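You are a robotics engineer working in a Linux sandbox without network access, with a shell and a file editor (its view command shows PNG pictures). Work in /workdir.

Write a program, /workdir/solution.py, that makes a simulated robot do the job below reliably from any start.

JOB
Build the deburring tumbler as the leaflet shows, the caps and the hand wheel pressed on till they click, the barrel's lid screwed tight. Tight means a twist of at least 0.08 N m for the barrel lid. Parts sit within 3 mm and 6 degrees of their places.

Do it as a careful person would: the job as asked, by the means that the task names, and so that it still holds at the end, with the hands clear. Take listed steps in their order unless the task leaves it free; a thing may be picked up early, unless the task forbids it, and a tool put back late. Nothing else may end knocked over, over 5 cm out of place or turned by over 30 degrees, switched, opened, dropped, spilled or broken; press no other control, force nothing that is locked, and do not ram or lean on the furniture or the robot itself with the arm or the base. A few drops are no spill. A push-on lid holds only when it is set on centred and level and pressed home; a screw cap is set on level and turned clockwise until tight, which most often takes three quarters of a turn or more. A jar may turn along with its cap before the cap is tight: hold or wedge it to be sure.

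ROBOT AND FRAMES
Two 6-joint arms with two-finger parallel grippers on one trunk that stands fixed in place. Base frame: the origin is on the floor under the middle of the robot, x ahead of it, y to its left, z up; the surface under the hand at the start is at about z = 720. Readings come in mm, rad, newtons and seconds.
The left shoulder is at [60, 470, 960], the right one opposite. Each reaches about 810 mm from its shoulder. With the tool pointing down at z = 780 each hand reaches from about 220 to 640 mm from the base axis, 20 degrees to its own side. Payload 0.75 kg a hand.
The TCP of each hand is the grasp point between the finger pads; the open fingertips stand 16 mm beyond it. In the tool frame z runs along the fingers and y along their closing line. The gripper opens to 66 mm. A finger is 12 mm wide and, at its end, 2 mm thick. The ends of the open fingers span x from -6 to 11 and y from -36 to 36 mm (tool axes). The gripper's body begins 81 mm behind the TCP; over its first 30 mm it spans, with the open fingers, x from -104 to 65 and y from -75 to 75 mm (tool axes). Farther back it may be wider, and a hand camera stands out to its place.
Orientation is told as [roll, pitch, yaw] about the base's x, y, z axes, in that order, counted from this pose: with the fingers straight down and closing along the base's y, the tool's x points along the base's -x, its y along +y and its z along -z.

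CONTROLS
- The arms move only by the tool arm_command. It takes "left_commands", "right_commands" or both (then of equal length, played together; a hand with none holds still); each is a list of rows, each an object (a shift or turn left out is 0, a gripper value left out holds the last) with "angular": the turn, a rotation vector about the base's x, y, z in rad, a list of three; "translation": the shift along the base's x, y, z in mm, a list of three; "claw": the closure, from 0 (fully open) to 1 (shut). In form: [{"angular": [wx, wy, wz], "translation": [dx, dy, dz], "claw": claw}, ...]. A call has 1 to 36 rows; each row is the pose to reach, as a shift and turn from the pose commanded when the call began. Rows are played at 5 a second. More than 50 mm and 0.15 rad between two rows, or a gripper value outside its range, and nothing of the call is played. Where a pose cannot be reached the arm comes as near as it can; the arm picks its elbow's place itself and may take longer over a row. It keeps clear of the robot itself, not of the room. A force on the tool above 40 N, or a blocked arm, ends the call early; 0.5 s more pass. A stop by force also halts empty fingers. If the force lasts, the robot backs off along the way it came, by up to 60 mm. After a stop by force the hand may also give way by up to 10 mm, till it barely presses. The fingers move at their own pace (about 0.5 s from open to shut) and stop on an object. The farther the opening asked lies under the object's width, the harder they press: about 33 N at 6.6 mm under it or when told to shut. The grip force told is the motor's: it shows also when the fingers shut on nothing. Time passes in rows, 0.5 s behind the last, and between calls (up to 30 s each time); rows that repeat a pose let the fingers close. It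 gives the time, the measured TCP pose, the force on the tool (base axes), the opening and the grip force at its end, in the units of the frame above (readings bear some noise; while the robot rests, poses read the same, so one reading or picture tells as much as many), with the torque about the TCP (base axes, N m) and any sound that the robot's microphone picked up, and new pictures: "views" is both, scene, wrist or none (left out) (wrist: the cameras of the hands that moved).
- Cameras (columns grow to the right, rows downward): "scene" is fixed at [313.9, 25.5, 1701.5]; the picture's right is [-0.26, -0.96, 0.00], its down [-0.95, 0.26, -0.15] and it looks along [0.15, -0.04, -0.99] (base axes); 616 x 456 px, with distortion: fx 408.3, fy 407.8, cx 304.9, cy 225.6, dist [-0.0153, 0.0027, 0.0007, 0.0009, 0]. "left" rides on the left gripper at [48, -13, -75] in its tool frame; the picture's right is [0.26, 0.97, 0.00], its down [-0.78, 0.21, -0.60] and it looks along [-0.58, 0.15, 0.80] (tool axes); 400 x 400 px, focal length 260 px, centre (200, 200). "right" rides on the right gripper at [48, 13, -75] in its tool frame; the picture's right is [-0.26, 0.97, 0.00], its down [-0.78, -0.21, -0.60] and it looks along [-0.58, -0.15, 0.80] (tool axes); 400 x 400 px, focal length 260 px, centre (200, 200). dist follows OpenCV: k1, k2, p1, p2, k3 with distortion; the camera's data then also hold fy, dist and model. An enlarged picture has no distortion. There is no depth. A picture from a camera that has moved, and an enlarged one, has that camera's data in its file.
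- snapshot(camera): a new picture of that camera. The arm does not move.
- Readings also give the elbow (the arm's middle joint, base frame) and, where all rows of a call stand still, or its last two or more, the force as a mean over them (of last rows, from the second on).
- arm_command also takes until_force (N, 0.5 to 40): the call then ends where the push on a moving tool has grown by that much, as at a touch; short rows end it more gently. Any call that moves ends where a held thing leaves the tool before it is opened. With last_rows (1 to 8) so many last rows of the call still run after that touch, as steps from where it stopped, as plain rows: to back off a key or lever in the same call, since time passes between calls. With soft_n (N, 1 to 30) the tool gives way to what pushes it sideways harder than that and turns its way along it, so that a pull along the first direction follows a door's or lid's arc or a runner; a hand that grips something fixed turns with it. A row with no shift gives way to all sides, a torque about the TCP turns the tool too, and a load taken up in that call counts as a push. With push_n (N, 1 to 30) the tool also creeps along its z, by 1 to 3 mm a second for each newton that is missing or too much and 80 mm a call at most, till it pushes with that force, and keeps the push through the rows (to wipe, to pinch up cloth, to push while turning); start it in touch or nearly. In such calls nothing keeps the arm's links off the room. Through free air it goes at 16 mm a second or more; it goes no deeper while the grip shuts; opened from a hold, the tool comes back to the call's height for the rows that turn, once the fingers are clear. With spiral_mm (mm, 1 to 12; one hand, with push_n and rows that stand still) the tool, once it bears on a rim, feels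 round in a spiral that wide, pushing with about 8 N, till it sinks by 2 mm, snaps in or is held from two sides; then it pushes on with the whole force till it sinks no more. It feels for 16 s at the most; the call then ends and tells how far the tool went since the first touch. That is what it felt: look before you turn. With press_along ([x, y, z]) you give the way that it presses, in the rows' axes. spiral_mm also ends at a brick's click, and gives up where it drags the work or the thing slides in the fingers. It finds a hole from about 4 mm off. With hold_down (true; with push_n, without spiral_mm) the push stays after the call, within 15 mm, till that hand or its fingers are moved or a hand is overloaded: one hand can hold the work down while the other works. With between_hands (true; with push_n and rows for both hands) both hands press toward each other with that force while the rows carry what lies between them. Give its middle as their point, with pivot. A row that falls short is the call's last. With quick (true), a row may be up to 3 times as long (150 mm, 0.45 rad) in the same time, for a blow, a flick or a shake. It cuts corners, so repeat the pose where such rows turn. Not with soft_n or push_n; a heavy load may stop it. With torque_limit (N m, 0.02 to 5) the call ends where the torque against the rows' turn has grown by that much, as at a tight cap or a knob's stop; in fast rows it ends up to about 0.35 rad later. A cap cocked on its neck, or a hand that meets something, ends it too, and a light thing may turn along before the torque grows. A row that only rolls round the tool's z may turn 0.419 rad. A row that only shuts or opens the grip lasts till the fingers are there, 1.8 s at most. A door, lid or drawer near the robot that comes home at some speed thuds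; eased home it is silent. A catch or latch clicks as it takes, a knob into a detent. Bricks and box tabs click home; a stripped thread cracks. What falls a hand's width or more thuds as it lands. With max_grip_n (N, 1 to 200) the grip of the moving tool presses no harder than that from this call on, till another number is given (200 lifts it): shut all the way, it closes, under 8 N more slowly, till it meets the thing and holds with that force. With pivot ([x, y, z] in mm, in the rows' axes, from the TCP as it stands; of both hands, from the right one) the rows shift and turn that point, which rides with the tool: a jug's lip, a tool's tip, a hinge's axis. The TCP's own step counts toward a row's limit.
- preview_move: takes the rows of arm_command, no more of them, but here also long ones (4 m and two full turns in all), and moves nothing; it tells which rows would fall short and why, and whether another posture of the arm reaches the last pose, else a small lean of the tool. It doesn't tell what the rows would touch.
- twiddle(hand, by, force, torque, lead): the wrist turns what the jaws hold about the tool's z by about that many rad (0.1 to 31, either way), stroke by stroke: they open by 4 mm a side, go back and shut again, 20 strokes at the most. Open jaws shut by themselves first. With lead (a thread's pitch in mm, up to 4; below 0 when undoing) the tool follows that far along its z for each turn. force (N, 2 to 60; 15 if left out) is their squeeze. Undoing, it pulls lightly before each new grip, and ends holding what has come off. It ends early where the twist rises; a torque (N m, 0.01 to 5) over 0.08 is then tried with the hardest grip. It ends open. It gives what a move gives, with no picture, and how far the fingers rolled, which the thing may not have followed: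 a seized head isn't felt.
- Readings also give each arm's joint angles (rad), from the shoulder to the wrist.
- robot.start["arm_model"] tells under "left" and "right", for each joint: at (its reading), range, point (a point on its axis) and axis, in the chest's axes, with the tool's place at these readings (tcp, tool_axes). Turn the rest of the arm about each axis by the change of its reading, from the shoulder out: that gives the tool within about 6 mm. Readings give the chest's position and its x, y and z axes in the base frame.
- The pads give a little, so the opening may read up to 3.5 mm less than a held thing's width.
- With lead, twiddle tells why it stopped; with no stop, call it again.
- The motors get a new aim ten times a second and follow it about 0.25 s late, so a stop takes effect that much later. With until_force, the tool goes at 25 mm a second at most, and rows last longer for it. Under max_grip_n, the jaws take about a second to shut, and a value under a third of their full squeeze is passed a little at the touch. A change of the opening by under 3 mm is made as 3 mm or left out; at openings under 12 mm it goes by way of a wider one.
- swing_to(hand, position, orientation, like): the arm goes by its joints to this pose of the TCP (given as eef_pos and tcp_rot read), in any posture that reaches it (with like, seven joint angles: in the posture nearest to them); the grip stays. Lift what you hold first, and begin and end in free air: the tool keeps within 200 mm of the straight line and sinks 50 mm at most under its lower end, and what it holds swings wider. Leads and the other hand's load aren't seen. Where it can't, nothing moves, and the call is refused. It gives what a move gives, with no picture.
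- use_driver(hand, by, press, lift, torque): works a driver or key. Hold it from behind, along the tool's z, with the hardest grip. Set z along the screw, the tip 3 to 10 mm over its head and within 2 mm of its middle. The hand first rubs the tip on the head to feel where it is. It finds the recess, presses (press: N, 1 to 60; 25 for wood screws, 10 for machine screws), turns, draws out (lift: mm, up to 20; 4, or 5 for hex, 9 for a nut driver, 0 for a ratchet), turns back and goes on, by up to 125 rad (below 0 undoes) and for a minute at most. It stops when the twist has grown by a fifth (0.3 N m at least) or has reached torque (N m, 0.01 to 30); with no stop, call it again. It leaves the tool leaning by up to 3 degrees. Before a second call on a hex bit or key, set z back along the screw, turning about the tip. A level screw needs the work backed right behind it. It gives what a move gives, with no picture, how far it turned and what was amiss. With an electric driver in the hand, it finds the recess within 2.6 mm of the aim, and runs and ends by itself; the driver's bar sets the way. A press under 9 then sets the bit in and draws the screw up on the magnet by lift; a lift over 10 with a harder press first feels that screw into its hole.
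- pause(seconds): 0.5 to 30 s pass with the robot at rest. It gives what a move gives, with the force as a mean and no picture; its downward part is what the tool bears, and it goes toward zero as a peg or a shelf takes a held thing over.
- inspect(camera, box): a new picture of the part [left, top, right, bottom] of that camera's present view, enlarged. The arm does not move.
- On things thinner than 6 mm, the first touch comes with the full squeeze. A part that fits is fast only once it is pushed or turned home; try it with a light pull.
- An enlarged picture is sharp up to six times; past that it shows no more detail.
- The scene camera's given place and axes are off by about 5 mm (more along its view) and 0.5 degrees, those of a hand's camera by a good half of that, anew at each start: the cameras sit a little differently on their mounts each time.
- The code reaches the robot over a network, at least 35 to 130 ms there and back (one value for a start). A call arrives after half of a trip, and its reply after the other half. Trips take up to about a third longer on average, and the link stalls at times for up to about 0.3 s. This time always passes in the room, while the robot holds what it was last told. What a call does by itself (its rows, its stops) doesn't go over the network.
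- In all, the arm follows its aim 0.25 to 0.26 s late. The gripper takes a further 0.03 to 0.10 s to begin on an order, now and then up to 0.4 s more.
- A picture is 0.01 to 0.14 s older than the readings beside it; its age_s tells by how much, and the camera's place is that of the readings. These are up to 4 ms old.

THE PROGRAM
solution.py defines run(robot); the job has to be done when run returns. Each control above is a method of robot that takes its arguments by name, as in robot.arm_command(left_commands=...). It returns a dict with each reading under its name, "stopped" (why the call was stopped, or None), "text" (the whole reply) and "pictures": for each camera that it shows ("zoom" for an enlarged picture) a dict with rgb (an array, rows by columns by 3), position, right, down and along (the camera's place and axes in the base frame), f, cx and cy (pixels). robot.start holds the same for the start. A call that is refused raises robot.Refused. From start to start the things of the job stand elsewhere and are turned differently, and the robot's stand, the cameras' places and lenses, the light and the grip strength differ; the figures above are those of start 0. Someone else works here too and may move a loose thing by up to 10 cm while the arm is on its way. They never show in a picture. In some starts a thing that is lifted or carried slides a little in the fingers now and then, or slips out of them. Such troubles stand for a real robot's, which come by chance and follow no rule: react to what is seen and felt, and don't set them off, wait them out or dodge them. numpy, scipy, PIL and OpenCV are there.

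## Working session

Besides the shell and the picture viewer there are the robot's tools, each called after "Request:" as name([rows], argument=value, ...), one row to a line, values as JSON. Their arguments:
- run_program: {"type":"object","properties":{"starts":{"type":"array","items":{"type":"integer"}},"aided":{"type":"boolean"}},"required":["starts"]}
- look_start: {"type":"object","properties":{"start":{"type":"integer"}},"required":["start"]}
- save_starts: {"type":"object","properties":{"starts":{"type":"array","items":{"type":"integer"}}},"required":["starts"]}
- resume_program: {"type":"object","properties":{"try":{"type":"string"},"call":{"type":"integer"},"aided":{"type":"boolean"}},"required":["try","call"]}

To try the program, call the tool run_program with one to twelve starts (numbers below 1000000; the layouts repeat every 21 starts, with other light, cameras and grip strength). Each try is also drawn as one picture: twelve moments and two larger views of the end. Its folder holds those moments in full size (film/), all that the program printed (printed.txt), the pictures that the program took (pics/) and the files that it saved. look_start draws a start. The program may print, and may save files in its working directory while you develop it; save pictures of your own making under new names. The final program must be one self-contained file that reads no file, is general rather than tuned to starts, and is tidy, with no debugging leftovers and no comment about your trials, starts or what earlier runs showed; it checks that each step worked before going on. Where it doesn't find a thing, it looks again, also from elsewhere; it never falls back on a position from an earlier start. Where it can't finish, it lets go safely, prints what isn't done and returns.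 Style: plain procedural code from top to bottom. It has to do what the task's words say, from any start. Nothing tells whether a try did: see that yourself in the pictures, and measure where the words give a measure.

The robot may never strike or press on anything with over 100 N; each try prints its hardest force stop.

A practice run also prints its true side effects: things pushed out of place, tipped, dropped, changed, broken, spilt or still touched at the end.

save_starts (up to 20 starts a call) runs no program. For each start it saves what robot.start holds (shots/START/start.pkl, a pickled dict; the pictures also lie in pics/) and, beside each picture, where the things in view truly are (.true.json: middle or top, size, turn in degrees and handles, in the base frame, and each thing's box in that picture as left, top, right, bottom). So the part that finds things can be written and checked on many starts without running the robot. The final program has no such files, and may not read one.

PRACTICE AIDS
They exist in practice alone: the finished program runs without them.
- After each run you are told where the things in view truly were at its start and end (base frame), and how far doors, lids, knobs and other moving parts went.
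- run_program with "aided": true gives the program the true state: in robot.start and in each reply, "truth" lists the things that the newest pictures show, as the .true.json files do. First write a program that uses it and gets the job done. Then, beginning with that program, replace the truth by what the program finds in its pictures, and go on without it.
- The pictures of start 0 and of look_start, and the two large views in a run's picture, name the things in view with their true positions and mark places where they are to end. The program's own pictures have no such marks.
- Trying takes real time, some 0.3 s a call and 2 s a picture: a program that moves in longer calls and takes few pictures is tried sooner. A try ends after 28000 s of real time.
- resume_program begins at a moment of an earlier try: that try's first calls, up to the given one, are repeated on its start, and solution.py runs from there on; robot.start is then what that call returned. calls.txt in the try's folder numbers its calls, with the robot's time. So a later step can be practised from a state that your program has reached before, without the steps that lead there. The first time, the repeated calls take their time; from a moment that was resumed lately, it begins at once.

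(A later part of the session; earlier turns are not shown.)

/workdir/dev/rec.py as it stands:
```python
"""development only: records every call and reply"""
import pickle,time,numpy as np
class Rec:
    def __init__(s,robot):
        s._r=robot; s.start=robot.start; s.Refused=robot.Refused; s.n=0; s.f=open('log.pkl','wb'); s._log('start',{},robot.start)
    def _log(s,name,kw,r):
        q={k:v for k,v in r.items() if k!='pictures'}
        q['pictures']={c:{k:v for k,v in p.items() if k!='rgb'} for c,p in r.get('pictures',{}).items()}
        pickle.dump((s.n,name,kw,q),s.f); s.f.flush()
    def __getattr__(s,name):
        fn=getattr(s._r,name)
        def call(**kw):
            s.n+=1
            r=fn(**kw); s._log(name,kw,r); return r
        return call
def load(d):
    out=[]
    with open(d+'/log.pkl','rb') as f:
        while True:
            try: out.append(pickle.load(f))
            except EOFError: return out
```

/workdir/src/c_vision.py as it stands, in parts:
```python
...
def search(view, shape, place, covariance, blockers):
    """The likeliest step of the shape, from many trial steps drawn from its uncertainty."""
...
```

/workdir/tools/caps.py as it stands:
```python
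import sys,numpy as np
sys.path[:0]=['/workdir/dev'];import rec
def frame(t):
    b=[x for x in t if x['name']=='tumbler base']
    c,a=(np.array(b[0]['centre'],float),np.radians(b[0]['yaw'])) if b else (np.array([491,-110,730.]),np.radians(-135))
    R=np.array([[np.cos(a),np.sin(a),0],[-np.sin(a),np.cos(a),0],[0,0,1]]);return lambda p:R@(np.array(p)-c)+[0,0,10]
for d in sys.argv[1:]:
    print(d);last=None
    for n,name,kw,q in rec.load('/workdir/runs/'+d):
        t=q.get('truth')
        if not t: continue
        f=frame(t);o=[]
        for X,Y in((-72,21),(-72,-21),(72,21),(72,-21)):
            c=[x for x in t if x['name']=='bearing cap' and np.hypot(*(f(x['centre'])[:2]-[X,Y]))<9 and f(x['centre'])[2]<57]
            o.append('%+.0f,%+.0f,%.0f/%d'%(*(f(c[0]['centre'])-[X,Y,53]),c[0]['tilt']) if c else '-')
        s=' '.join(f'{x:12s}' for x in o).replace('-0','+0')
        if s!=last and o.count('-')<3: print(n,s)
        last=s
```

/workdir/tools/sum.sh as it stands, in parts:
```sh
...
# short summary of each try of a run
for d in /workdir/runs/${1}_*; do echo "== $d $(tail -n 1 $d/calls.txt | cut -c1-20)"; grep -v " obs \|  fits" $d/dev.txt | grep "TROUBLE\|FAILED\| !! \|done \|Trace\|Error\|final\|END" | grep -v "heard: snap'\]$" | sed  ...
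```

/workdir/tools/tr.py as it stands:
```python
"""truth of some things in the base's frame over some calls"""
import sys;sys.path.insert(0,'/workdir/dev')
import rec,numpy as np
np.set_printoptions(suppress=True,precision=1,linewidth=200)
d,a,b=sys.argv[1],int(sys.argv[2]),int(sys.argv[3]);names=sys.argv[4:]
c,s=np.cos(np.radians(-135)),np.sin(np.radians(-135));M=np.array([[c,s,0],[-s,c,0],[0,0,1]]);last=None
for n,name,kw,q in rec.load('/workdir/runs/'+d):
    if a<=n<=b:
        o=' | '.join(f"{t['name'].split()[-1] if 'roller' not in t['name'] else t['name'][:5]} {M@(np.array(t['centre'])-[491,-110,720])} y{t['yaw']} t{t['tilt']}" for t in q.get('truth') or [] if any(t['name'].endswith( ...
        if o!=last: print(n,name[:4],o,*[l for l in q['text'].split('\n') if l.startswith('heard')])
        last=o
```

```bash
cd /workdir && for s in 33 29 31 34 23 26 32 28; do python3 tools/caps.py 037_start$s > /tmp/c.txt; e=$(grep "done lid" runs/037_start$s/dev.txt | head -1 | tr -d '[]' | cut -d' ' -f1); echo "== $s lid done at $e"; awk -v e=$e 'NF>1 && $1<=e+6' /tmp/c.txt | tail -4; echo "tilted>=4 in calls:" $(awk -v e=$e 'NF>1 && $1<=e+6 && /\/[4-9]/ {print $1}' /tmp/c.txt | tr '\n' ' ' | cut -c1-200); done; for s in 31 34 33 29; do grep "in place" runs/037_start$s/dev.txt | awk -F'[][]' '$2>750' | head -12 | cut -c1-130; echo; done
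```

```text
== 33 lid done at 883
878 +1,+5,1/9    +1,-2,1/3    +1,+1,0/1    +1,-1,0/0   
879 +1,+5,2/8    +0,-2,0/1    +1,+0,0/0    +1,-1,0/0   
880 +1,+4,1/7    +0,-2,0/1    +1,+0,0/0    +1,-1,0/0   
887 +1,+5,1/7    -1,-1,0/1    +0,+0,0/0    +0,+0,0/0   
tilted>=4 in calls: 632 634 639 641 643 645 648 651 654 697 754 755 756 757 758 760 761 762 763 777 778 779 785 786 787 788 790 793 795 796 800 801 802 803 807 808 810 811 812 813 814 815 816 817 818 819 820 821 822 823
== 29 lid done at 856
849 +0,+0,0/0    -1,-4,1/6    -1,+1,0/0    +0,+0,0/0   
852 +0,+0,0/0    +0,-6,1/8    -1,+1,0/0    +0,+0,0/0   
853 +0,+0,0/0    -1,-5,2/8    -1,+1,0/0    +0,+0,0/0   
854 -1,+1,0/0    -1,-4,1/5    -1,+1,0/0    +0,+0,0/0   
tilted>=4 in calls: 617 618 619 624 626 627 628 629 630 631 632 633 634 635 636 640 642 753 759 761 762 769 770 773 774 775 776 777 778 783 784 785 791 793 794 798 799 800 801 802 805 806 807 808 809 810 813 814 815 816
== 31 lid done at 781
774 +0,+0,0/0    -1,-8,2/13   +0,+0,0/0    -1,-5,1/7   
777 +0,+0,0/0    +0,-9,2/14   +0,+0,0/0    -1,-4,1/7   
778 +0,+0,0/0    -1,-8,2/12   +0,+0,0/0    -1,-4,1/7   
779 +0,+0,0/1    -1,-8,2/12   +0,+0,0/0    -1,-4,1/7   
tilted>=4 in calls: 674 675 676 687 689 690 691 692 693 694 697 698 699 700 701 706 707 708 710 711 713 714 715 716 717 718 719 722 724 725 726 727 729 730 732 733 734 735 738 739 740 741 746 747 748 749 750 753 754 755
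== 34 lid done at 769
761 +0,+0,0/0    +0,-6,2/8    -1,+0,0/0    -1,+0,0/0   
763 +0,+0,0/0    +0,-6,2/8    -1,+0,0/0    +0,+0,0/0   
764 +0,+0,0/0    -1,-5,2/8    -1,+1,0/0    +0,+0,0/0   
766 +0,+0,0/0    +0,-4,1/7    -1,+1,0/0    +0,+0,0/0   
tilted>=4 in calls: 657 659 660 661 662 663 666 668 669 670 671 674 675 676 677 678 682 684 685 686 691 692 693 694 698 699 700 701 702 703 709 710 714 716 718 719 720 722 723 724 725 726 731 733 737 738 739 740 741 742
== 23 lid done at 800
794 +1,+0,0/0    +1,-1,0/0    +1,+0,0/0    +1,-1,0/0   
795 +0,+0,0/0    +0,+0,0/0    +0,+0,0/0    +0,+0,0/0   
796 +0,+0,0/1    +0,+0,0/0    +0,+0,0/0    +0,+0,0/0   
797 +0,+0,0/0    +0,+0,0/0    +0,+0,0/0    +0,+0,0/0   
tilted>=4 in calls: 601 602 603 657 658 659 660 662 663 664 665 688 695 696 697 698 703 704 712 719 720 721 734 735 737 738 739 740 742 743 745 746 747 748 749 750 751 753 754 758 759 760 761 762 767 768 769 770 775 776
== 26 lid done at 851
836 -1,+1,0/0    -1,-2,1/3    -1,+1,0/0    -1,-1,0/0   
843 -1,+1,0/0    -1,-1,1/2    -1,+1,0/0    -1,-1,0/0   
845 -1,+1,0/0    +0,+0,0/0    -1,+1,0/0    -1,-1,0/0   
846 -1,+1,0/0    +0,+0,0/0    -1,+1,0/0    +0,+0,0/0   
tilted>=4 in calls: 582 584 585 593 596 597 598 599 601 602 603 604 741 742 743 813
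== 32 lid done at 913
881 -1,+1,0/0    -2,+0,0/0    -1,+1,0/0    -1,+0,0/0   
887 -1,+1,0/1    -2,+0,0/0    -1,+1,0/0    -1,+0,0/0   
889 -1,+1,0/0    -2,+0,0/0    -1,+1,0/0    -1,+0,0/0   
898 +0,+0,0/0    -2,+0,0/0    +0,+0,0/0    -1,+0,0/0   
tilted>=4 in calls: 666 667 668 792 793 795 796
== 28 lid done at 715
695 -1,+1,0/0    +0,+0,0/0    -1,+1,0/0    +0,+0,0/0   
696 -1,+1,0/0    +0,+0,0/0    -1,+0,0/0    +0,+0,0/0   
698 -1,+1,0/0    +0,+0,0/0    -1,+1,0/0    +0,+0,0/0   
701 -1,+1,0/0    +0,+0,0/0    -1,+0,0/0    +0,+0,0/0   
tilted>=4 in calls: 592 593 594 595 597 598
[787] in place lid 0.7333369116105889 0.98 [-41.57  -2.06  76.15  35.6  -85.96 -34.93]
[787] in place barrel 0.9602302609213825 0.67 [ 43.51  -1.56  77.6    0.02 -91.19   0.02]
[787] in place wheel 0.9075652966172443 1.23 [ 91.92 -24.68  46.8   -0.64  89.72   0.65]
[787] in place cap 2 0.7471449367961356 1.56 [ 72.13 -25.52  46.48   1.25  -0.88  -0.3 ]
[789] in place cap 2 0.7435506152087561 1.69 [ 70.7  -25.27  47.43   6.1    0.87   0.54]
[791] in place cap 2 0.6907250485197184 1.37 [ 70.93 -24.59  48.01   3.08   1.93   1.8 ]
[791] in place cap 3 None 0.0 [72. 21. 47.  0.  0.  0.]
[791] in place cap 4 0.9943468185504526 2.53 [-72.43 -27.95  46.13   5.67   0.4    0.3 ]
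[793] in place cap 4 0.6821559468799485 2.17 [-74.39 -26.58  46.49   4.95   1.01   3.37]
[793] in place cap 1 0.9961232967122107 0.24 [-71.67  21.63  47.14  -0.09   0.09  -0.03]
[909] in place lid 0.5206074242525699 1.53 [-40.5   -2.94  75.19  35.68 -85.46 -34.76]
[911] in place lid 0.023990707729578398 1.53 [-40.51  -2.94  75.19  35.68 -85.46 -34.75]

[775] in place lid 0.9429166055097664 0.69 [-43.35  -1.46  76.68  35.99 -85.68 -34.55]
[775] in place barrel 0.9465173106511279 0.49 [ 42.4   -0.99  78.32  -0.02 -91.44  -0.07]
[775] in place wheel 0.9088722748456424 0.13 [ 90.76 -21.08  47.34  -0.59  90.14   0.59]
[775] in place cap 2 0.9936648788116383 0.59 [ 72.04 -21.96  46.97  -3.55  -0.32   0.9 ]
[775] in place cap 3 0.977278462371164 0.12 [71.69 21.16 47.12  0.11  0.08  0.01]
[775] in place cap 1 0.8700183803096798 1.46 [-72.42 -24.55  45.2    3.8   -0.49   0.45]
[775] in place cap 4 0.9234743859954272 0.08 [-72.06  21.19  47.06  -0.19  -0.1    0.23]
[832] in place lid 0.6732272933873245 1.25 [-43.17   3.71  77.83  35.18 -85.19 -35.12]
[832] in place barrel 0.3925983891541453 0.49 [ 42.41  -1.02  78.29  -0.09 -91.4   -0.05]
[832] in place wheel 0.21982514431668393 0.0 [ 91.  -21.   47.3   0.   90.    0. ]
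[834] in place wheel 0.4316330435302436 2.21 [ 87.72 -15.73  49.13  -0.21  87.6    0.13]
[836] in place wheel 0.5320383132300254 2.06 [ 85.25 -22.83  49.88  -2.67  95.66   2.6 ]

[889] in place lid 0.6495924205228245 0.67 [-44.07   0.41  76.29  34.66 -84.3  -35.6 ]
[889] in place barrel 0.9849137462423563 0.62 [ 41.46  -0.23  78.31  -0.41 -90.63  -0.41]
[889] in place wheel 0.8437507048109929 0.29 [ 91.56 -21.67  47.26   0.01  89.56  -0.  ]
[889] in place cap 4 0.659779962565142 0.2 [ 72.28 -21.56  47.01  -0.19  -0.16  -0.08]
[889] in place cap 3 0.7614823623865857 0.21 [72.42 21.3  47.24  0.05  0.63 -0.25]
[889] in place cap 2 0.4991724913192558 0.37 [-72.54 -21.92  46.74   0.02  -0.07   0.09]
[889] in place cap 1 0.7616715045861913 1.59 [-71.72  25.08  48.3   -4.82   0.38  -0.08]
[895] in place lid 0.7318813311636291 0.64 [-44.4   -0.04  76.85  34.72 -84.65 -35.54]
[895] in place barrel 0.9775293601378691 0.62 [ 41.51  -0.26  78.66  -0.4  -90.45  -0.36]
[895] in place wheel 0.9020077407175485 0.36 [ 91.74 -21.77  47.27   0.02  89.48  -0.02]
[895] in place cap 4 0.6653110871470332 0.23 [ 72.45 -21.55  47.06  -0.24  -0.07  -0.04]
[895] in place cap 3 0.8091544217621468 0.27 [72.6  21.35 47.3  -0.02  0.63 -0.36]

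[862] in place lid 0.8012946790488592 0.6 [-44.28  -0.37  77.18  35.65 -86.05 -34.89]
[862] in place barrel 0.9105469631047275 0.71 [ 41.21  -0.54  78.84  -0.13 -91.41  -0.13]
[862] in place wheel 0.938989299125361 0.28 [ 90.35 -21.54  47.12  -0.19  89.88   0.19]
[862] in place cap 3 0.9849269482665379 0.74 [ 72.09 -21.69  46.82  -4.39  -0.66   0.15]
[862] in place cap 4 0.8662192709633858 0.15 [71.78 21.37 47.21  0.27  0.03 -0.23]
[862] in place cap 1 0.7286016128323555 1.08 [-72.61 -24.04  46.04   0.25   0.69   0.35]
[862] in place cap 2 0.9565927756523064 0.2 [-72.27  21.53  47.17   0.31  -0.04   0.04]
```

```bash
cd /workdir && for s in 32:98:116 29:220:238 33:136:154 23:173:200; do IFS=: read a b c <<<$s; echo "== $a"; awk -F'[][]' -v b=$b -v c=$c '$2>=b && $2<=c' runs/037_start$a/dev.txt | grep "hover\|guide\|hold\|FAIL" | sed 's/np.float64//g; s/(\([-0-9.]*\))/\1/g; s/0000000*[0-9]//g; s/9999999*[0-9]//g' | cut -c1-130; done; python3 tools/tr.py 037_start32 98 113 block | awk -F'|' '{for(i=1;i<=NF;i++) if ($i ~ /\[ *7[0-9]\.|\[ *6[5-9]\./) print substr($1,1,4), $i}' | head -20
```

```text
== 32
[98] hold block 3 True [-3.42  0.03 -1.03 -0.01  0.2   0.12]
[99] hover [ 2.77  3.86 15.88]
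[100] guide [3.2, 3.0, 9] (0, 0, 0) -> [ 3.35  3.36 10.29] [-0.71 -0.14  5.1 ]
[101] guide [3.2, 3.0, 8] [0, 0, -3] -> [ 2.94  3.52 10.21] [ 2.12  0.15 10.5 ]
[102] guide [2.23, -1.5, 7.5] [0, -2.5, -3.5] -> [0.96 0.05 9.43] [5.23 2.42 8.3 ]
[103] guide [-2.23, -1.5, 7] [-1, -2.5, -3.5] -> [-2.48 -0.24  8.16] [ 7.63  3.   10.  ]
[104] guide [-1.0666666666666667, -1, 3] [0, -1, -3.5] -> [-3.49 -0.3   8.07] [-9.62  1.24  3.4 ]
[105] guide [0, 0, 14] (0, 0, 0) -> [ 2.06 -0.08 11.81] [ 0.63  0.5  -5.8 ]
[106] guide [3.2, 3.0, 9] (0, 0, 0) -> [3.13 3.24 9.86] [-0.21  0.49  6.  ]
[107] guide [3.2, 3.0, 8] [0, 0, -3] -> [2.91 3.44 9.87] [ 3.54 -0.84 10.1 ]
[108] guide [2.23, -1.5, 7.5] [0, -2.5, -3.5] -> [ 2.38 -0.49  9.26] [6.35 3.56 8.7 ]
[109] guide [-2.23, -1.5, 7] [-1, -2.5, -3.5] -> [-2.42 -0.16  7.41] [9.4  2.37 8.5 ]
[110] guide [-1.0666666666666667, -1, 3] [0, -1, -3.5] -> [-3.71 -0.26  7.07] [-9.97  0.74  0.4 ]
[111] guide [0, 0, 14] (0, 0, 0) -> [ 1.5  -0.18 13.07] [ 1.27  0.71 -6.1 ]
[111] FIT FAILED block 3
[115] hold block 3 True [ 3.32  0.02 -7.38  0.01 15.5  -0.07]
== 29
[221] hover [ 2.76  2.2  14.49]
[222] guide [3.2, 3.0, 9] (0, 0, 0) -> [ 2.17  2.72 10.41] [-10.54  -0.31  -1.4 ]
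[223] guide [3.2, 3.0, 8] [0, 0, -3] -> [2.27 2.95 9.99] [ 1.98 -0.29  8.6 ]
[224] guide [2.23, -1.5, 7.5] [0, -2.5, -3.5] -> [ 1.71 -0.39  9.63] [12.88  2.36  9.9 ]
[225] guide [-2.23, -1.5, 7] [-1, -2.5, -3.5] -> [-3.52 -0.36  6.81] [13.45  3.49  7.6 ]
[226] guide [-1.0666666666666667, -1, 3] [0, -1, -3.5] -> [-2.98 -0.52  7.23] [-16.83   1.05   0.9 ]
[227] guide [0, 0, 14] (0, 0, 0) -> [-0.44  0.72 13.27] [15.34 -0.27  2.5 ]
[228] guide [3.2, 3.0, 9] (0, 0, 0) -> [2.85 3.31 8.79] [-19.44   0.57  -5.41]
[229] guide [3.2, 3.0, 8] [0, 0, -3] -> [3.24 3.39 8.87] [ 6.5  -1.01  4.1 ]
[230] guide [2.23, -1.5, 7.5] [0, -2.5, -3.5] -> [ 2.33 -0.51  8.47] [6.37 2.52 7.7 ]
[231] guide [-2.23, -1.5, 7] [-1, -2.5, -3.5] -> [-2.65 -0.54  5.88] [-0.06  3.47  6.9 ]
[232] guide [-1.0666666666666667, -1, 3] [0, -1, -3.5] -> [-2.87 -0.61  6.63] [-16.82   2.61  -0.2 ]
[233] guide [0, 0, -1] [0, 0, -5] -> [-3.63 -0.56  6.58] [-12.94   0.83   6.1 ]
[233] FIT FAILED block 4
[237] hold block 4 True [ 6.93  0.01 -6.78 -0.27 13.92 -0.11]
== 33
[136] hold block 2 True [ 0.2  -0.21  0.71  0.1   0.12 -0.2 ]
[137] hover [ 2.95  2.9  13.92]
[138] guide [3.2, 3.0, 9] (0, 0, 0) -> [ 2.83  3.23 12.63] [ 3.96 -0.    8.4 ]
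[139] guide [3.2, 3.0, 8] [0, 0, -3] -> [ 0.96  2.78 11.92] [ 0.36  0.5  13.  ]
[140] guide [2.23, -1.5, 7.5] [0, -2.5, -3.5] -> [ 0.25  2.3  11.61] [ 6.94  3.53 13.1 ]
[141] guide [-2.23, -1.5, 7] [-1, -2.5, -3.5] -> [-4.42  0.73 10.55] [ 9.69  2.46 11.7 ]
[142] guide [-1.0666666666666667, -1, 3] [0, -1, -3.5] -> [-4.27 -0.56  9.17] [-8.76  2.14  4.6 ]
[143] guide [0, 0, 14] (0, 0, 0) -> [-2.23  0.28 16.6 ] [ 3.61  0.21 -3.9 ]
[144] guide [3.2, 3.0, 9] (0, 0, 0) -> [ 0.88  2.58 10.69] [-3.61 -1.05  9.3 ]
[145] guide [3.2, 3.0, 8] [0, 0, -3] -> [ 0.06  2.62 10.35] [-2.69 -1.55 11.6 ]
[146] guide [2.23, -1.5, 7.5] [0, -2.5, -3.5] -> [-0.18  2.36 10.23] [ 5.24  2.96 11.6 ]
[147] guide [-2.23, -1.5, 7] [-1, -2.5, -3.5] -> [-3.81  1.44  8.55] [ 8.92  2.96 10.3 ]
[148] guide [-1.0666666666666667, -1, 3] [0, -1, -3.5] -> [-3.9  -0.5   7.92] [-8.91  1.85  4.1 ]
[149] guide [0, 0, 14] (0, 0, 0) -> [-1.22  0.12 15.99] [ 2.54 -0.15 -4.3 ]
[149] FIT FAILED block 2
[153] hold block 2 True [ 8.78 -0.29 -2.04  0.09 14.09 -0.22]
== 23
[174] hover [ 3.69 -2.08 14.94]
[175] guide [3.2, -3.0, 9] (0, 0, 0) -> [ 4.1  -2.18 10.72] [ 3.82 -0.57  8.7 ]
[176] guide [3.2, -3.0, 8] [0, 0, -3] -> [ 3.14 -2.23 10.31] [ 3.6 -1.2 13.3]
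[177] guide [2.23, 1.5, 7.5] [0, 2.5, -3.5] -> [ 0.53 -0.08  9.93] [ 8.2  -4.39 11.6 ]
[178] guide [-2.23, 1.5, 7] [-1, 2.5, -3.5] -> [-2.9  -0.13  8.46] [ 9.68 -5.45  9.4 ]
[179] guide [-1.0666666666666667, 1, 3] [0, 1, -3.5] -> [-3.38  0.06  8.27] [-5.37 -0.28  5.3 ]
[180] guide [0, 0, 14] (0, 0, 0) -> [-0.28  0.18 13.96] [ 7.64 -1.7   1.4 ]
[181] guide [3.2, -3.0, 9] (0, 0, 0) -> [ 1.99 -1.33  9.41] [-5.16  1.63  8.4 ]
[182] guide [3.2, -3.0, 8] [0, 0, -3] -> [ 1.95 -1.3   9.41] [-1.34  0.92 10.2 ]
[183] guide [2.23, 1.5, 7.5] [0, 2.5, -3.5] -> [ 1.03 -0.01  9.15] [ 8.62 -4.25 10.8 ]
[184] guide [-2.23, 1.5, 7] [-1, 2.5, -3.5] -> [-2.6  -0.09  7.97] [ 9.12 -4.04  9.3 ]
[185] guide [-1.0666666666666667, 1, 3] [0, 1, -3.5] -> [-3.42  0.27  7.67] [-7.78  0.29  3.3 ]
[186] guide [0, 0, 14] (0, 0, 0) -> [-0.22  0.71 14.2 ] [ 8.56 -0.78  1.4 ]
[186] FIT FAILED block 3
[190] hold block 3 True [ 5.86 -0.06 -3.78 -0.01 11.52 -0.05]
[192] hold block 3 True [ 5.96 -0.01 -4.01 -0.07 11.75 -0.05]
[193] hover [ 4.22 -2.28 16.15]
[194] guide [3.2, -3.0, 9] (0, 0, 0) -> [ 1.71 -2.25 11.05] [ 5.94 -0.99  6.9 ]
[195] guide [3.2, -3.0, 8] [0, 0, -3] -> [ 0.52 -2.29 10.34] [ 6.01 -0.5   9.4 ]
[196] guide [2.23, 1.5, 7.5] [0, 2.5, -3.5] -> [0.38 0.06 6.37] [-0.   -2.83  4.6 ]
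[197] guide [-2.23, 1.5, 7] [-1, 2.5, -3.5] -> [ 0.19 -0.16  3.49] [10.88 -4.96  5.7 ]
[198] guide [-1.0666666666666667, 1, 3] [0, 1, -3.5] -> [0.19 0.14 1.62] [-9.19  0.29 -3.3 ]
[199] guide [0, 0, -1] [0, 0, -5] -> [0.31 0.28 0.59] [-6.64  2.27  1.5 ]
98 s  block [ 71.4 -19.1  51. ] y-136.0 t8
99 a  block [ 72.8 -19.1  49. ] y-136.0 t8
100   block [ 72.8 -19.1  43. ] y-136.0 t7
102   block [ 71.4 -23.3  43. ] y-135.0 t10
103   block [ 68.6 -23.3  42. ] y-135.0 t15
104   block [ 69.3 -22.6  42. ] y-135.0 t12
105   block [ 72.8 -21.9  45. ] y-136.0 t16
106   block [ 74.2 -19.1  43. ] y-136.0 t16
107   block [ 74.2 -19.1  43. ] y-135.0 t16
108   block [ 72.8 -23.3  43. ] y-136.0 t16
109   block [ 69.3 -22.6  41. ] y-136.0 t21
110   block [ 69.3 -22.6  41. ] y-135.0 t18
111   block [ 73.5 -22.6  47. ] y-136.0 t22
112   block [ 72.8 -23.3  48. ] y-136.0 t22
113   block [ 72.8 -23.3  62. ] y-136.0 t22
```

```bash
cd /workdir && cat > tools/sinks.py <<'EOF'
import sys,re,glob,numpy as np
np.set_printoptions(suppress=True,precision=1,linewidth=200)
for d in sorted(glob.glob(f'/workdir/runs/{sys.argv[1]}_*')):
    cur=None;rows=[]
    for l in open(d+'/dev.txt'):
        if '==== take' in l: cur=l.split()[3]
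        if cur!=sys.argv[2]: continue
        if '] hover' in l: rows.append([l.split()[0]])
        elif '] guide' in l and rows: rows[-1].append(np.array(re.search(r'-> \[([^]]*)\]',l).group(1).split(),float))
        elif 'FIT FAILED' in l: rows[-1].append('F')
    for r in rows:
        g=[x for x in r[1:] if not isinstance(x,str)]
        print(d[-2:],r[0],' '.join('%.1f,%.1f,%.1f'%tuple(x) for x in g[:int(sys.argv[3])]),'end %.1f,%.1f,%.1f'%tuple(g[-1]),len(g),r[-1] if isinstance(r[-1],str) else '')
EOF
python3 tools/sinks.py 037 block 4; echo; python3 tools/sinks.py 036 block 3; python3 tools/sinks.py 037 pan 4
```

```text
23 [126] 2.9,2.7,10.4 2.3,2.9,10.2 1.4,2.2,9.8 -0.4,-1.2,4.0 end -0.4,-0.7,0.0 6 
23 [174] 4.1,-2.2,10.7 3.1,-2.2,10.3 0.5,-0.1,9.9 -2.9,-0.1,8.5 end -0.2,0.7,14.2 12 F
23 [193] 1.7,-2.2,11.1 0.5,-2.3,10.3 0.4,0.1,6.4 0.2,-0.2,3.5 end 0.3,0.3,0.6 6 
23 [243] 3.1,2.7,10.7 2.9,2.9,10.3 1.5,-0.1,9.5 -1.8,-0.3,8.5 end 0.5,0.1,-0.8 6 
23 [289] 2.8,-2.8,10.1 1.7,-2.6,10.0 1.3,-0.1,10.0 -0.6,-0.5,3.1 end -0.6,0.2,-0.1 6 
26 [132] 2.8,2.7,10.0 2.0,2.8,9.7 0.7,1.6,9.5 -1.5,-0.2,4.8 end -0.5,-0.4,-0.4 6 
26 [178] 2.4,-3.0,9.8 1.9,-3.0,9.5 0.8,0.6,8.9 -2.1,0.5,4.0 end -1.7,0.1,-0.6 6 
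26 [227] 2.7,3.6,10.2 2.2,3.5,9.7 1.3,-0.2,9.8 -2.8,-0.4,7.2 end -2.7,-1.0,5.6 12 F
26 [311] 3.1,2.9,10.0 1.3,3.2,9.5 1.4,1.4,9.3 0.1,-0.1,3.1 end -0.0,-0.5,-0.7 6 
26 [338] 0.8,-2.5,10.6 0.7,-2.2,9.5 0.3,0.5,8.5 0.6,-0.1,0.8 end 0.1,-0.0,-0.3 6 
28 [122] 2.4,3.5,10.1 1.1,3.4,9.5 0.9,-0.4,9.0 0.7,0.0,3.8 end 0.5,-0.2,-0.4 6 
28 [170] 3.6,-3.5,10.1 2.8,-3.4,9.9 0.8,0.6,9.3 -2.0,0.3,5.3 end -1.1,0.1,-0.0 6 
28 [216] 1.9,3.6,11.4 1.8,3.6,9.1 1.2,-0.6,8.3 0.8,-0.2,1.7 end 0.7,-0.1,-0.9 6 
28 [264] 3.2,-3.9,10.0 1.4,-3.5,9.5 1.1,-2.4,9.3 -0.2,0.1,2.5 end -0.2,0.5,-0.5 6 
29 [127] 2.1,2.9,10.0 1.6,2.9,9.9 0.6,0.2,8.8 0.1,0.6,3.6 end 0.0,0.8,-0.2 6 
29 [174] 4.1,-2.9,10.2 2.3,-2.7,10.0 0.6,-0.4,9.7 -0.6,0.4,3.8 end -0.6,1.0,0.0 6 
29 [221] 2.2,2.7,10.4 2.3,3.0,10.0 1.7,-0.4,9.6 -3.5,-0.4,6.8 end -3.6,-0.6,6.6 12 F
29 [281] 1.9,4.0,9.6 1.5,3.8,9.4 2.0,2.6,9.3 -2.8,-0.4,7.4 end -3.2,-0.5,7.0 12 F
29 [343] 2.8,2.9,10.1 2.5,3.0,9.9 1.5,0.1,10.1 -2.6,0.1,5.0 end -0.0,-0.4,-0.7 6 
29 [389] 2.6,-2.0,9.8 2.0,-2.0,9.7 1.5,0.3,9.2 -2.5,0.3,4.4 end -0.2,0.5,-0.6 6 
31 [115] 3.3,3.4,10.4 2.0,3.3,9.9 1.1,1.4,9.6 -0.6,0.3,4.6 end -0.7,0.5,0.1 6 
31 [162] 3.7,-2.9,10.4 2.4,-2.8,9.8 0.3,-1.4,9.2 -2.4,0.6,4.9 end -1.2,0.1,0.2 6 
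31 [213] 2.4,3.1,9.9 1.4,2.9,9.4 1.2,0.2,9.2 -2.1,-0.1,7.5 end 0.2,0.5,13.7 12 F
31 [273] 2.7,3.5,9.4 2.3,3.5,9.4 1.2,-0.4,8.8 0.5,-0.1,2.6 end 0.3,-0.2,-0.2 6 
31 [320] 2.1,-2.1,9.8 2.4,-2.8,9.2 1.7,0.1,8.9 -0.7,-0.1,2.5 end -0.7,0.1,-1.1 6 
32 [99] 3.4,3.4,10.3 2.9,3.5,10.2 1.0,0.1,9.4 -2.5,-0.2,8.2 end 1.5,-0.2,13.1 12 F
32 [161] 2.9,3.3,10.3 2.8,3.3,10.2 1.6,-0.2,9.8 -1.9,-0.0,8.1 end -3.9,0.5,6.2 12 F
32 [222] 2.7,2.9,10.3 2.1,3.0,10.1 0.8,1.6,9.9 -3.4,0.1,7.5 end -0.8,0.5,0.0 6 
32 [268] 3.2,-2.6,10.7 2.8,-2.6,10.5 0.2,0.4,9.6 -2.6,0.2,8.1 end -4.6,0.4,6.1 12 F
32 [329] 2.6,-3.5,10.4 1.6,-3.5,10.1 0.5,-0.7,9.9 -0.5,-0.1,3.6 end -0.2,-0.0,0.3 6 
32 [379] 1.3,2.2,10.2 1.0,2.3,9.9 1.4,1.5,9.8 -4.0,0.1,6.7 end -0.2,0.0,-0.6 6 
32 [428] 2.2,-3.2,10.3 0.9,-2.8,9.9 0.5,-1.6,9.9 -2.4,-0.0,5.1 end -1.3,0.0,-0.1 6 
33 [137] 2.8,3.2,12.6 1.0,2.8,11.9 0.2,2.3,11.6 -4.4,0.7,10.6 end -1.2,0.1,16.0 12 F
33 [222] 2.5,3.9,10.7 1.6,4.0,10.6 0.6,3.5,10.0 -1.4,-0.5,5.2 end 0.7,-0.1,0.3 6 
33 [270] 1.8,-2.8,10.5 1.5,-2.7,10.5 -0.2,-0.7,6.9 -0.3,-1.0,3.2 end 0.4,-0.7,0.1 6 
33 [295] 4.0,2.4,9.8 2.9,2.5,9.7 1.1,0.7,9.3 -1.2,0.4,3.5 end 0.2,0.1,-0.7 6 
33 [342] 3.7,-2.8,10.2 2.2,-2.9,10.0 0.5,-0.7,9.8 -3.9,0.2,8.4 end -0.2,-0.1,12.5 12 F
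33 [402] 3.2,-3.4,10.1 0.9,-3.0,9.8 0.2,-2.6,9.8 -0.4,-0.5,1.4 end 0.7,0.4,-0.2 6 
34 [121] 1.6,2.9,9.8 1.3,3.5,9.1 0.2,1.0,8.1 0.1,1.1,4.3 end -0.2,1.2,-0.9 6 
34 [168] 2.9,-3.1,9.9 1.6,-2.8,9.6 0.1,1.2,7.2 0.0,0.8,3.5 end -0.5,1.1,-0.4 6 
34 [215] 0.8,3.3,10.3 1.1,3.0,9.7 0.8,-0.1,9.0 1.3,0.4,1.6 end 0.8,-0.2,-0.1 6 
34 [263] 2.8,-2.5,9.8 2.6,-2.6,9.5 0.6,-0.0,8.9 -1.7,0.3,3.9 end 0.1,0.0,-0.8 6 

t0 [133] 2.4,2.2,10.5 1.3,2.2,10.2 -1.6,0.3,4.7 end -0.9,0.7,0.2 5 
t0 [158] 2.0,-2.2,10.4 1.3,-2.0,10.1 -0.1,0.6,4.8 end 0.1,0.8,0.2 5 
t0 [203] 1.8,3.0,11.1 1.6,3.1,9.9 -0.6,0.2,2.1 end -0.7,-0.2,-0.4 5 
t0 [253] 3.0,-2.2,10.4 0.9,-2.0,10.1 -0.5,-0.3,1.4 end 0.1,0.1,0.2 5 
t3 [110] 3.7,3.0,10.1 1.6,2.6,9.8 -1.6,-1.0,4.9 end 0.4,-1.0,-0.5 5 
t3 [154] 1.4,-2.6,10.3 0.5,-2.7,9.8 -1.2,-2.0,4.7 end -1.2,-1.9,0.5 5 
t3 [202] 2.1,2.8,10.4 0.9,2.6,9.8 -0.4,-0.9,3.0 end -0.3,-0.8,-0.3 5 
t3 [247] 1.9,-1.8,9.9 0.3,-2.0,9.3 -1.0,-0.6,3.5 end -0.4,-0.5,-0.2 5 
t4 [255] 1.2,2.8,9.9 -0.2,2.7,9.9 -3.4,1.6,9.2 end -2.0,-0.1,-0.1 5 
t4 [302] 2.9,-2.1,10.2 0.5,-1.6,9.4 -0.3,-0.1,3.3 end -0.5,0.3,-0.0 5 
t4 [348] 0.9,2.5,9.9 0.8,2.4,9.8 -0.1,-0.4,3.7 end 0.1,-0.6,0.2 5 
t4 [394] 1.5,-3.0,9.8 1.0,-3.0,9.4 0.4,-0.5,2.4 end -0.1,-0.2,-0.2 5 
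t6 [125] 1.3,3.0,9.7 1.1,3.0,9.4 -3.3,0.8,8.8 end -3.6,0.6,9.0 4 F
t6 [136] 2.9,3.1,9.7 1.7,3.3,9.3 -2.2,1.5,8.6 end -2.3,1.2,8.6 4 F
t6 [147] 2.5,3.1,9.5 1.5,2.9,9.4 -2.2,0.8,9.1 end -0.7,-0.7,-0.6 5 
t6 [192] 2.2,-1.5,10.1 1.2,-1.6,9.4 -1.0,-0.8,5.0 end -1.3,-0.6,0.1 5 
t6 [217] 1.1,2.7,10.2 1.1,2.7,10.0 0.4,-0.0,2.8 end 0.1,-0.0,-0.1 5 
t6 [266] 1.9,-2.6,9.9 2.5,-2.4,9.6 -4.0,0.9,7.1 end -4.2,1.0,7.2 4 F
t6 [280] 1.7,-2.0,10.0 1.4,-2.7,8.5 -3.2,0.3,6.6 end -3.5,0.5,7.3 4 F
t6 [330] 0.4,-2.9,11.1 0.9,-2.9,9.7 0.9,0.4,1.2 end 0.5,0.5,-0.1 5 
t9 [150] 0.3,2.1,10.3 0.8,2.2,9.5 -0.1,-0.1,3.6 end -0.0,-0.0,-0.6 5 
t9 [194] 1.4,-3.0,9.5 1.1,-2.9,9.4 -0.0,-0.4,3.9 end 0.1,0.3,-0.5 5 
t9 [277] 0.5,2.4,9.7 0.3,2.5,9.7 -0.7,0.3,3.6 end -0.6,-0.1,-0.3 5 
t9 [300] 1.9,-2.7,10.7 0.6,-2.6,10.1 -0.8,-0.0,3.0 end 0.3,0.0,0.1 5 
23 [80] 4.5,3.3,11.4 4.0,4.0,9.2 3.8,-1.1,7.5 1.5,-0.8,1.7 end 1.2,-0.7,-0.9 6 
26 [77] 7.0,3.4,9.7 6.0,3.5,8.3 5.2,-0.8,5.8 -1.0,-1.0,2.6 end 0.8,-1.1,-2.5 6 
28 [73] 5.5,3.4,9.3 5.8,3.6,8.3 5.2,-1.0,5.3 -2.4,-0.9,4.2 end -0.9,-1.0,-0.4 6 
29 [79] 5.3,4.2,9.6 5.0,4.5,8.7 4.7,-0.3,6.8 -0.9,-0.3,3.6 end -0.0,-0.3,-0.7 6 
31 [69] 5.8,3.7,10.3 5.6,3.8,10.2 5.8,-0.4,6.3 -0.3,-0.4,3.6 end 0.3,-0.6,-0.3 6 
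32 [74] 6.3,3.5,9.5 5.8,3.9,8.6 5.3,-1.1,6.2 -2.4,-0.9,4.4 end -1.2,-1.4,0.7 6 
33 [92] 7.3,3.9,9.2 6.9,4.0,9.2 6.2,-0.3,4.6 -2.4,0.0,2.2 end -0.1,-0.3,-1.6 6 
34 [74] 5.8,3.2,10.7 6.4,3.7,8.8 4.7,-1.0,5.2 0.9,-0.7,1.7 end 0.3,-1.1,-1.8 6 
```

```bash
cd /workdir && for d in runs/037_*; do n=$(grep -m1 "done wheel" $d/dev.txt | cut -d']' -f1 | tr -d '['); echo $d; grep -B14 -m1 "done wheel" $d/dev.txt | grep -v "obs\|!!" | tail -3 | cut -c1-120; done; python3 tools/caps.py 036_start9 | awk '$1>640' | awk 'NR%5==0' | head -12; grep -il "place" start0/* start0/*/* 2>/dev/null | head
```

```text
runs/037_start23
[555] 18 17.25 [-1.76 -0.22  3.61] [-15.7, -12.1, -3.1] [10.7, 2.8, 20.3]
[564] in place wheel 0.9599320908637046 0.34 [ 91.85 -20.92  48.11   0.1   91.49   0.05]
[564] done wheel TRUE hand wheel [ 98.3 -20.5  47. ] yaw 135.0 tilt 90 base [491.0, -110.0, 730.0] -135.0
runs/037_start26
[600] 12 10.05 [-1.15  0.63 -0.98] [-12.0, -11.3, -7.5] [14.7, -0.8, 10.1]
[609] in place wheel 0.9761995086624808 0.5 [ 89.87 -20.05  46.92   0.7   89.62   0.83]
[609] done wheel TRUE hand wheel [ 96.9 -20.5  47. ] yaw 135.0 tilt 90 base [491.0, -110.0, 730.0] -135.0
runs/037_start28
[497] 20 19.65 [-1.97 -1.2   3.79] [-20.7, -18.7, 0.9] [5.6, 11.6, 25.0]
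[506] in place wheel 0.8939107474509164 0.18 [ 90.61 -20.88  47.72   0.1   90.37   0.01]
[506] done wheel TRUE hand wheel [ 98.3 -20.5  47. ] yaw 135.0 tilt 90 base [491.0, -110.0, 730.0] -135.0
runs/037_start29
[635] 20 19.65 [-4.11  1.    2.71] [-20.4, -17.6, 1.3] [4.5, 11.8, 27.2]
[644] in place wheel 0.9417245586044012 0.69 [ 89.07 -20.45  47.91   0.12  90.63   0.45]
[644] done wheel TRUE hand wheel [ 96.9 -20.5  47. ] yaw 135.0 tilt 90 base [491.0, -110.0, 730.0] -135.0
runs/037_start31
[557] 20 19.65 [-1.5  -0.28  4.63] [-17.0, -16.9, -1.3] [2.6, 14.4, 28.0]
[566] in place wheel 0.8971918035004898 0.37 [ 91.8  -21.54  47.76   0.4   89.86  -0.31]
[566] done wheel TRUE hand wheel [ 99.  -21.2  47. ] yaw 135.0 tilt 90 base [491.0, -110.0, 730.0] -135.0
runs/037_start32
[688] 24 23 [-2.12  0.04  3.23] [-20.3, -19.2, 2.1] [12.5, 0.5, 31.4]
[697] in place wheel 0.9211755796495785 0.48 [ 92.25 -20.45  47.82  -0.16  90.77   0.12]
[697] done wheel TRUE hand wheel [ 99.7 -20.5  47. ] yaw 135.0 tilt 90 base [491.0, -110.0, 730.0] -135.0
runs/037_start33
[647] 14 12.45 [-1.09 -0.8  -0.76] [-14.5, -12.5, -3.4] [10.9, 0.9, 14.9]
[656] in place wheel 0.9577220094771585 0.62 [ 89.5  -22.02  47.13   0.35  89.54  -0.14]
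[656] done wheel TRUE hand wheel [ 96.2 -21.2  47. ] yaw 135.0 tilt 91 base [491.0, -110.0, 730.0] -135.0
runs/037_start34
[546] 18 17.25 [-1.35 -1.61  2.21] [-16.1, -13.5, 0.9] [8.7, 4.6, 22.8]
[555] in place wheel 0.8985116386162818 0.38 [ 91.73 -21.82  47.46   0.33  90.05  -0.05]
[555] done wheel TRUE hand wheel [ 99.7 -21.9  47. ] yaw 134.0 tilt 90 base [491.0, -110.0, 730.0] -135.0
658 +0,+0,0/0    +0,+0,0/0    -1,+1,0/0    +0,+0,0/0   
681 +0,+0,0/0    +0,+0,0/0    +0,+0,0/0    +0,+0,0/0   
729 +0,+0,0/0    +0,+0,0/0    -1,+1,0/0    +0,+0,0/0   
```

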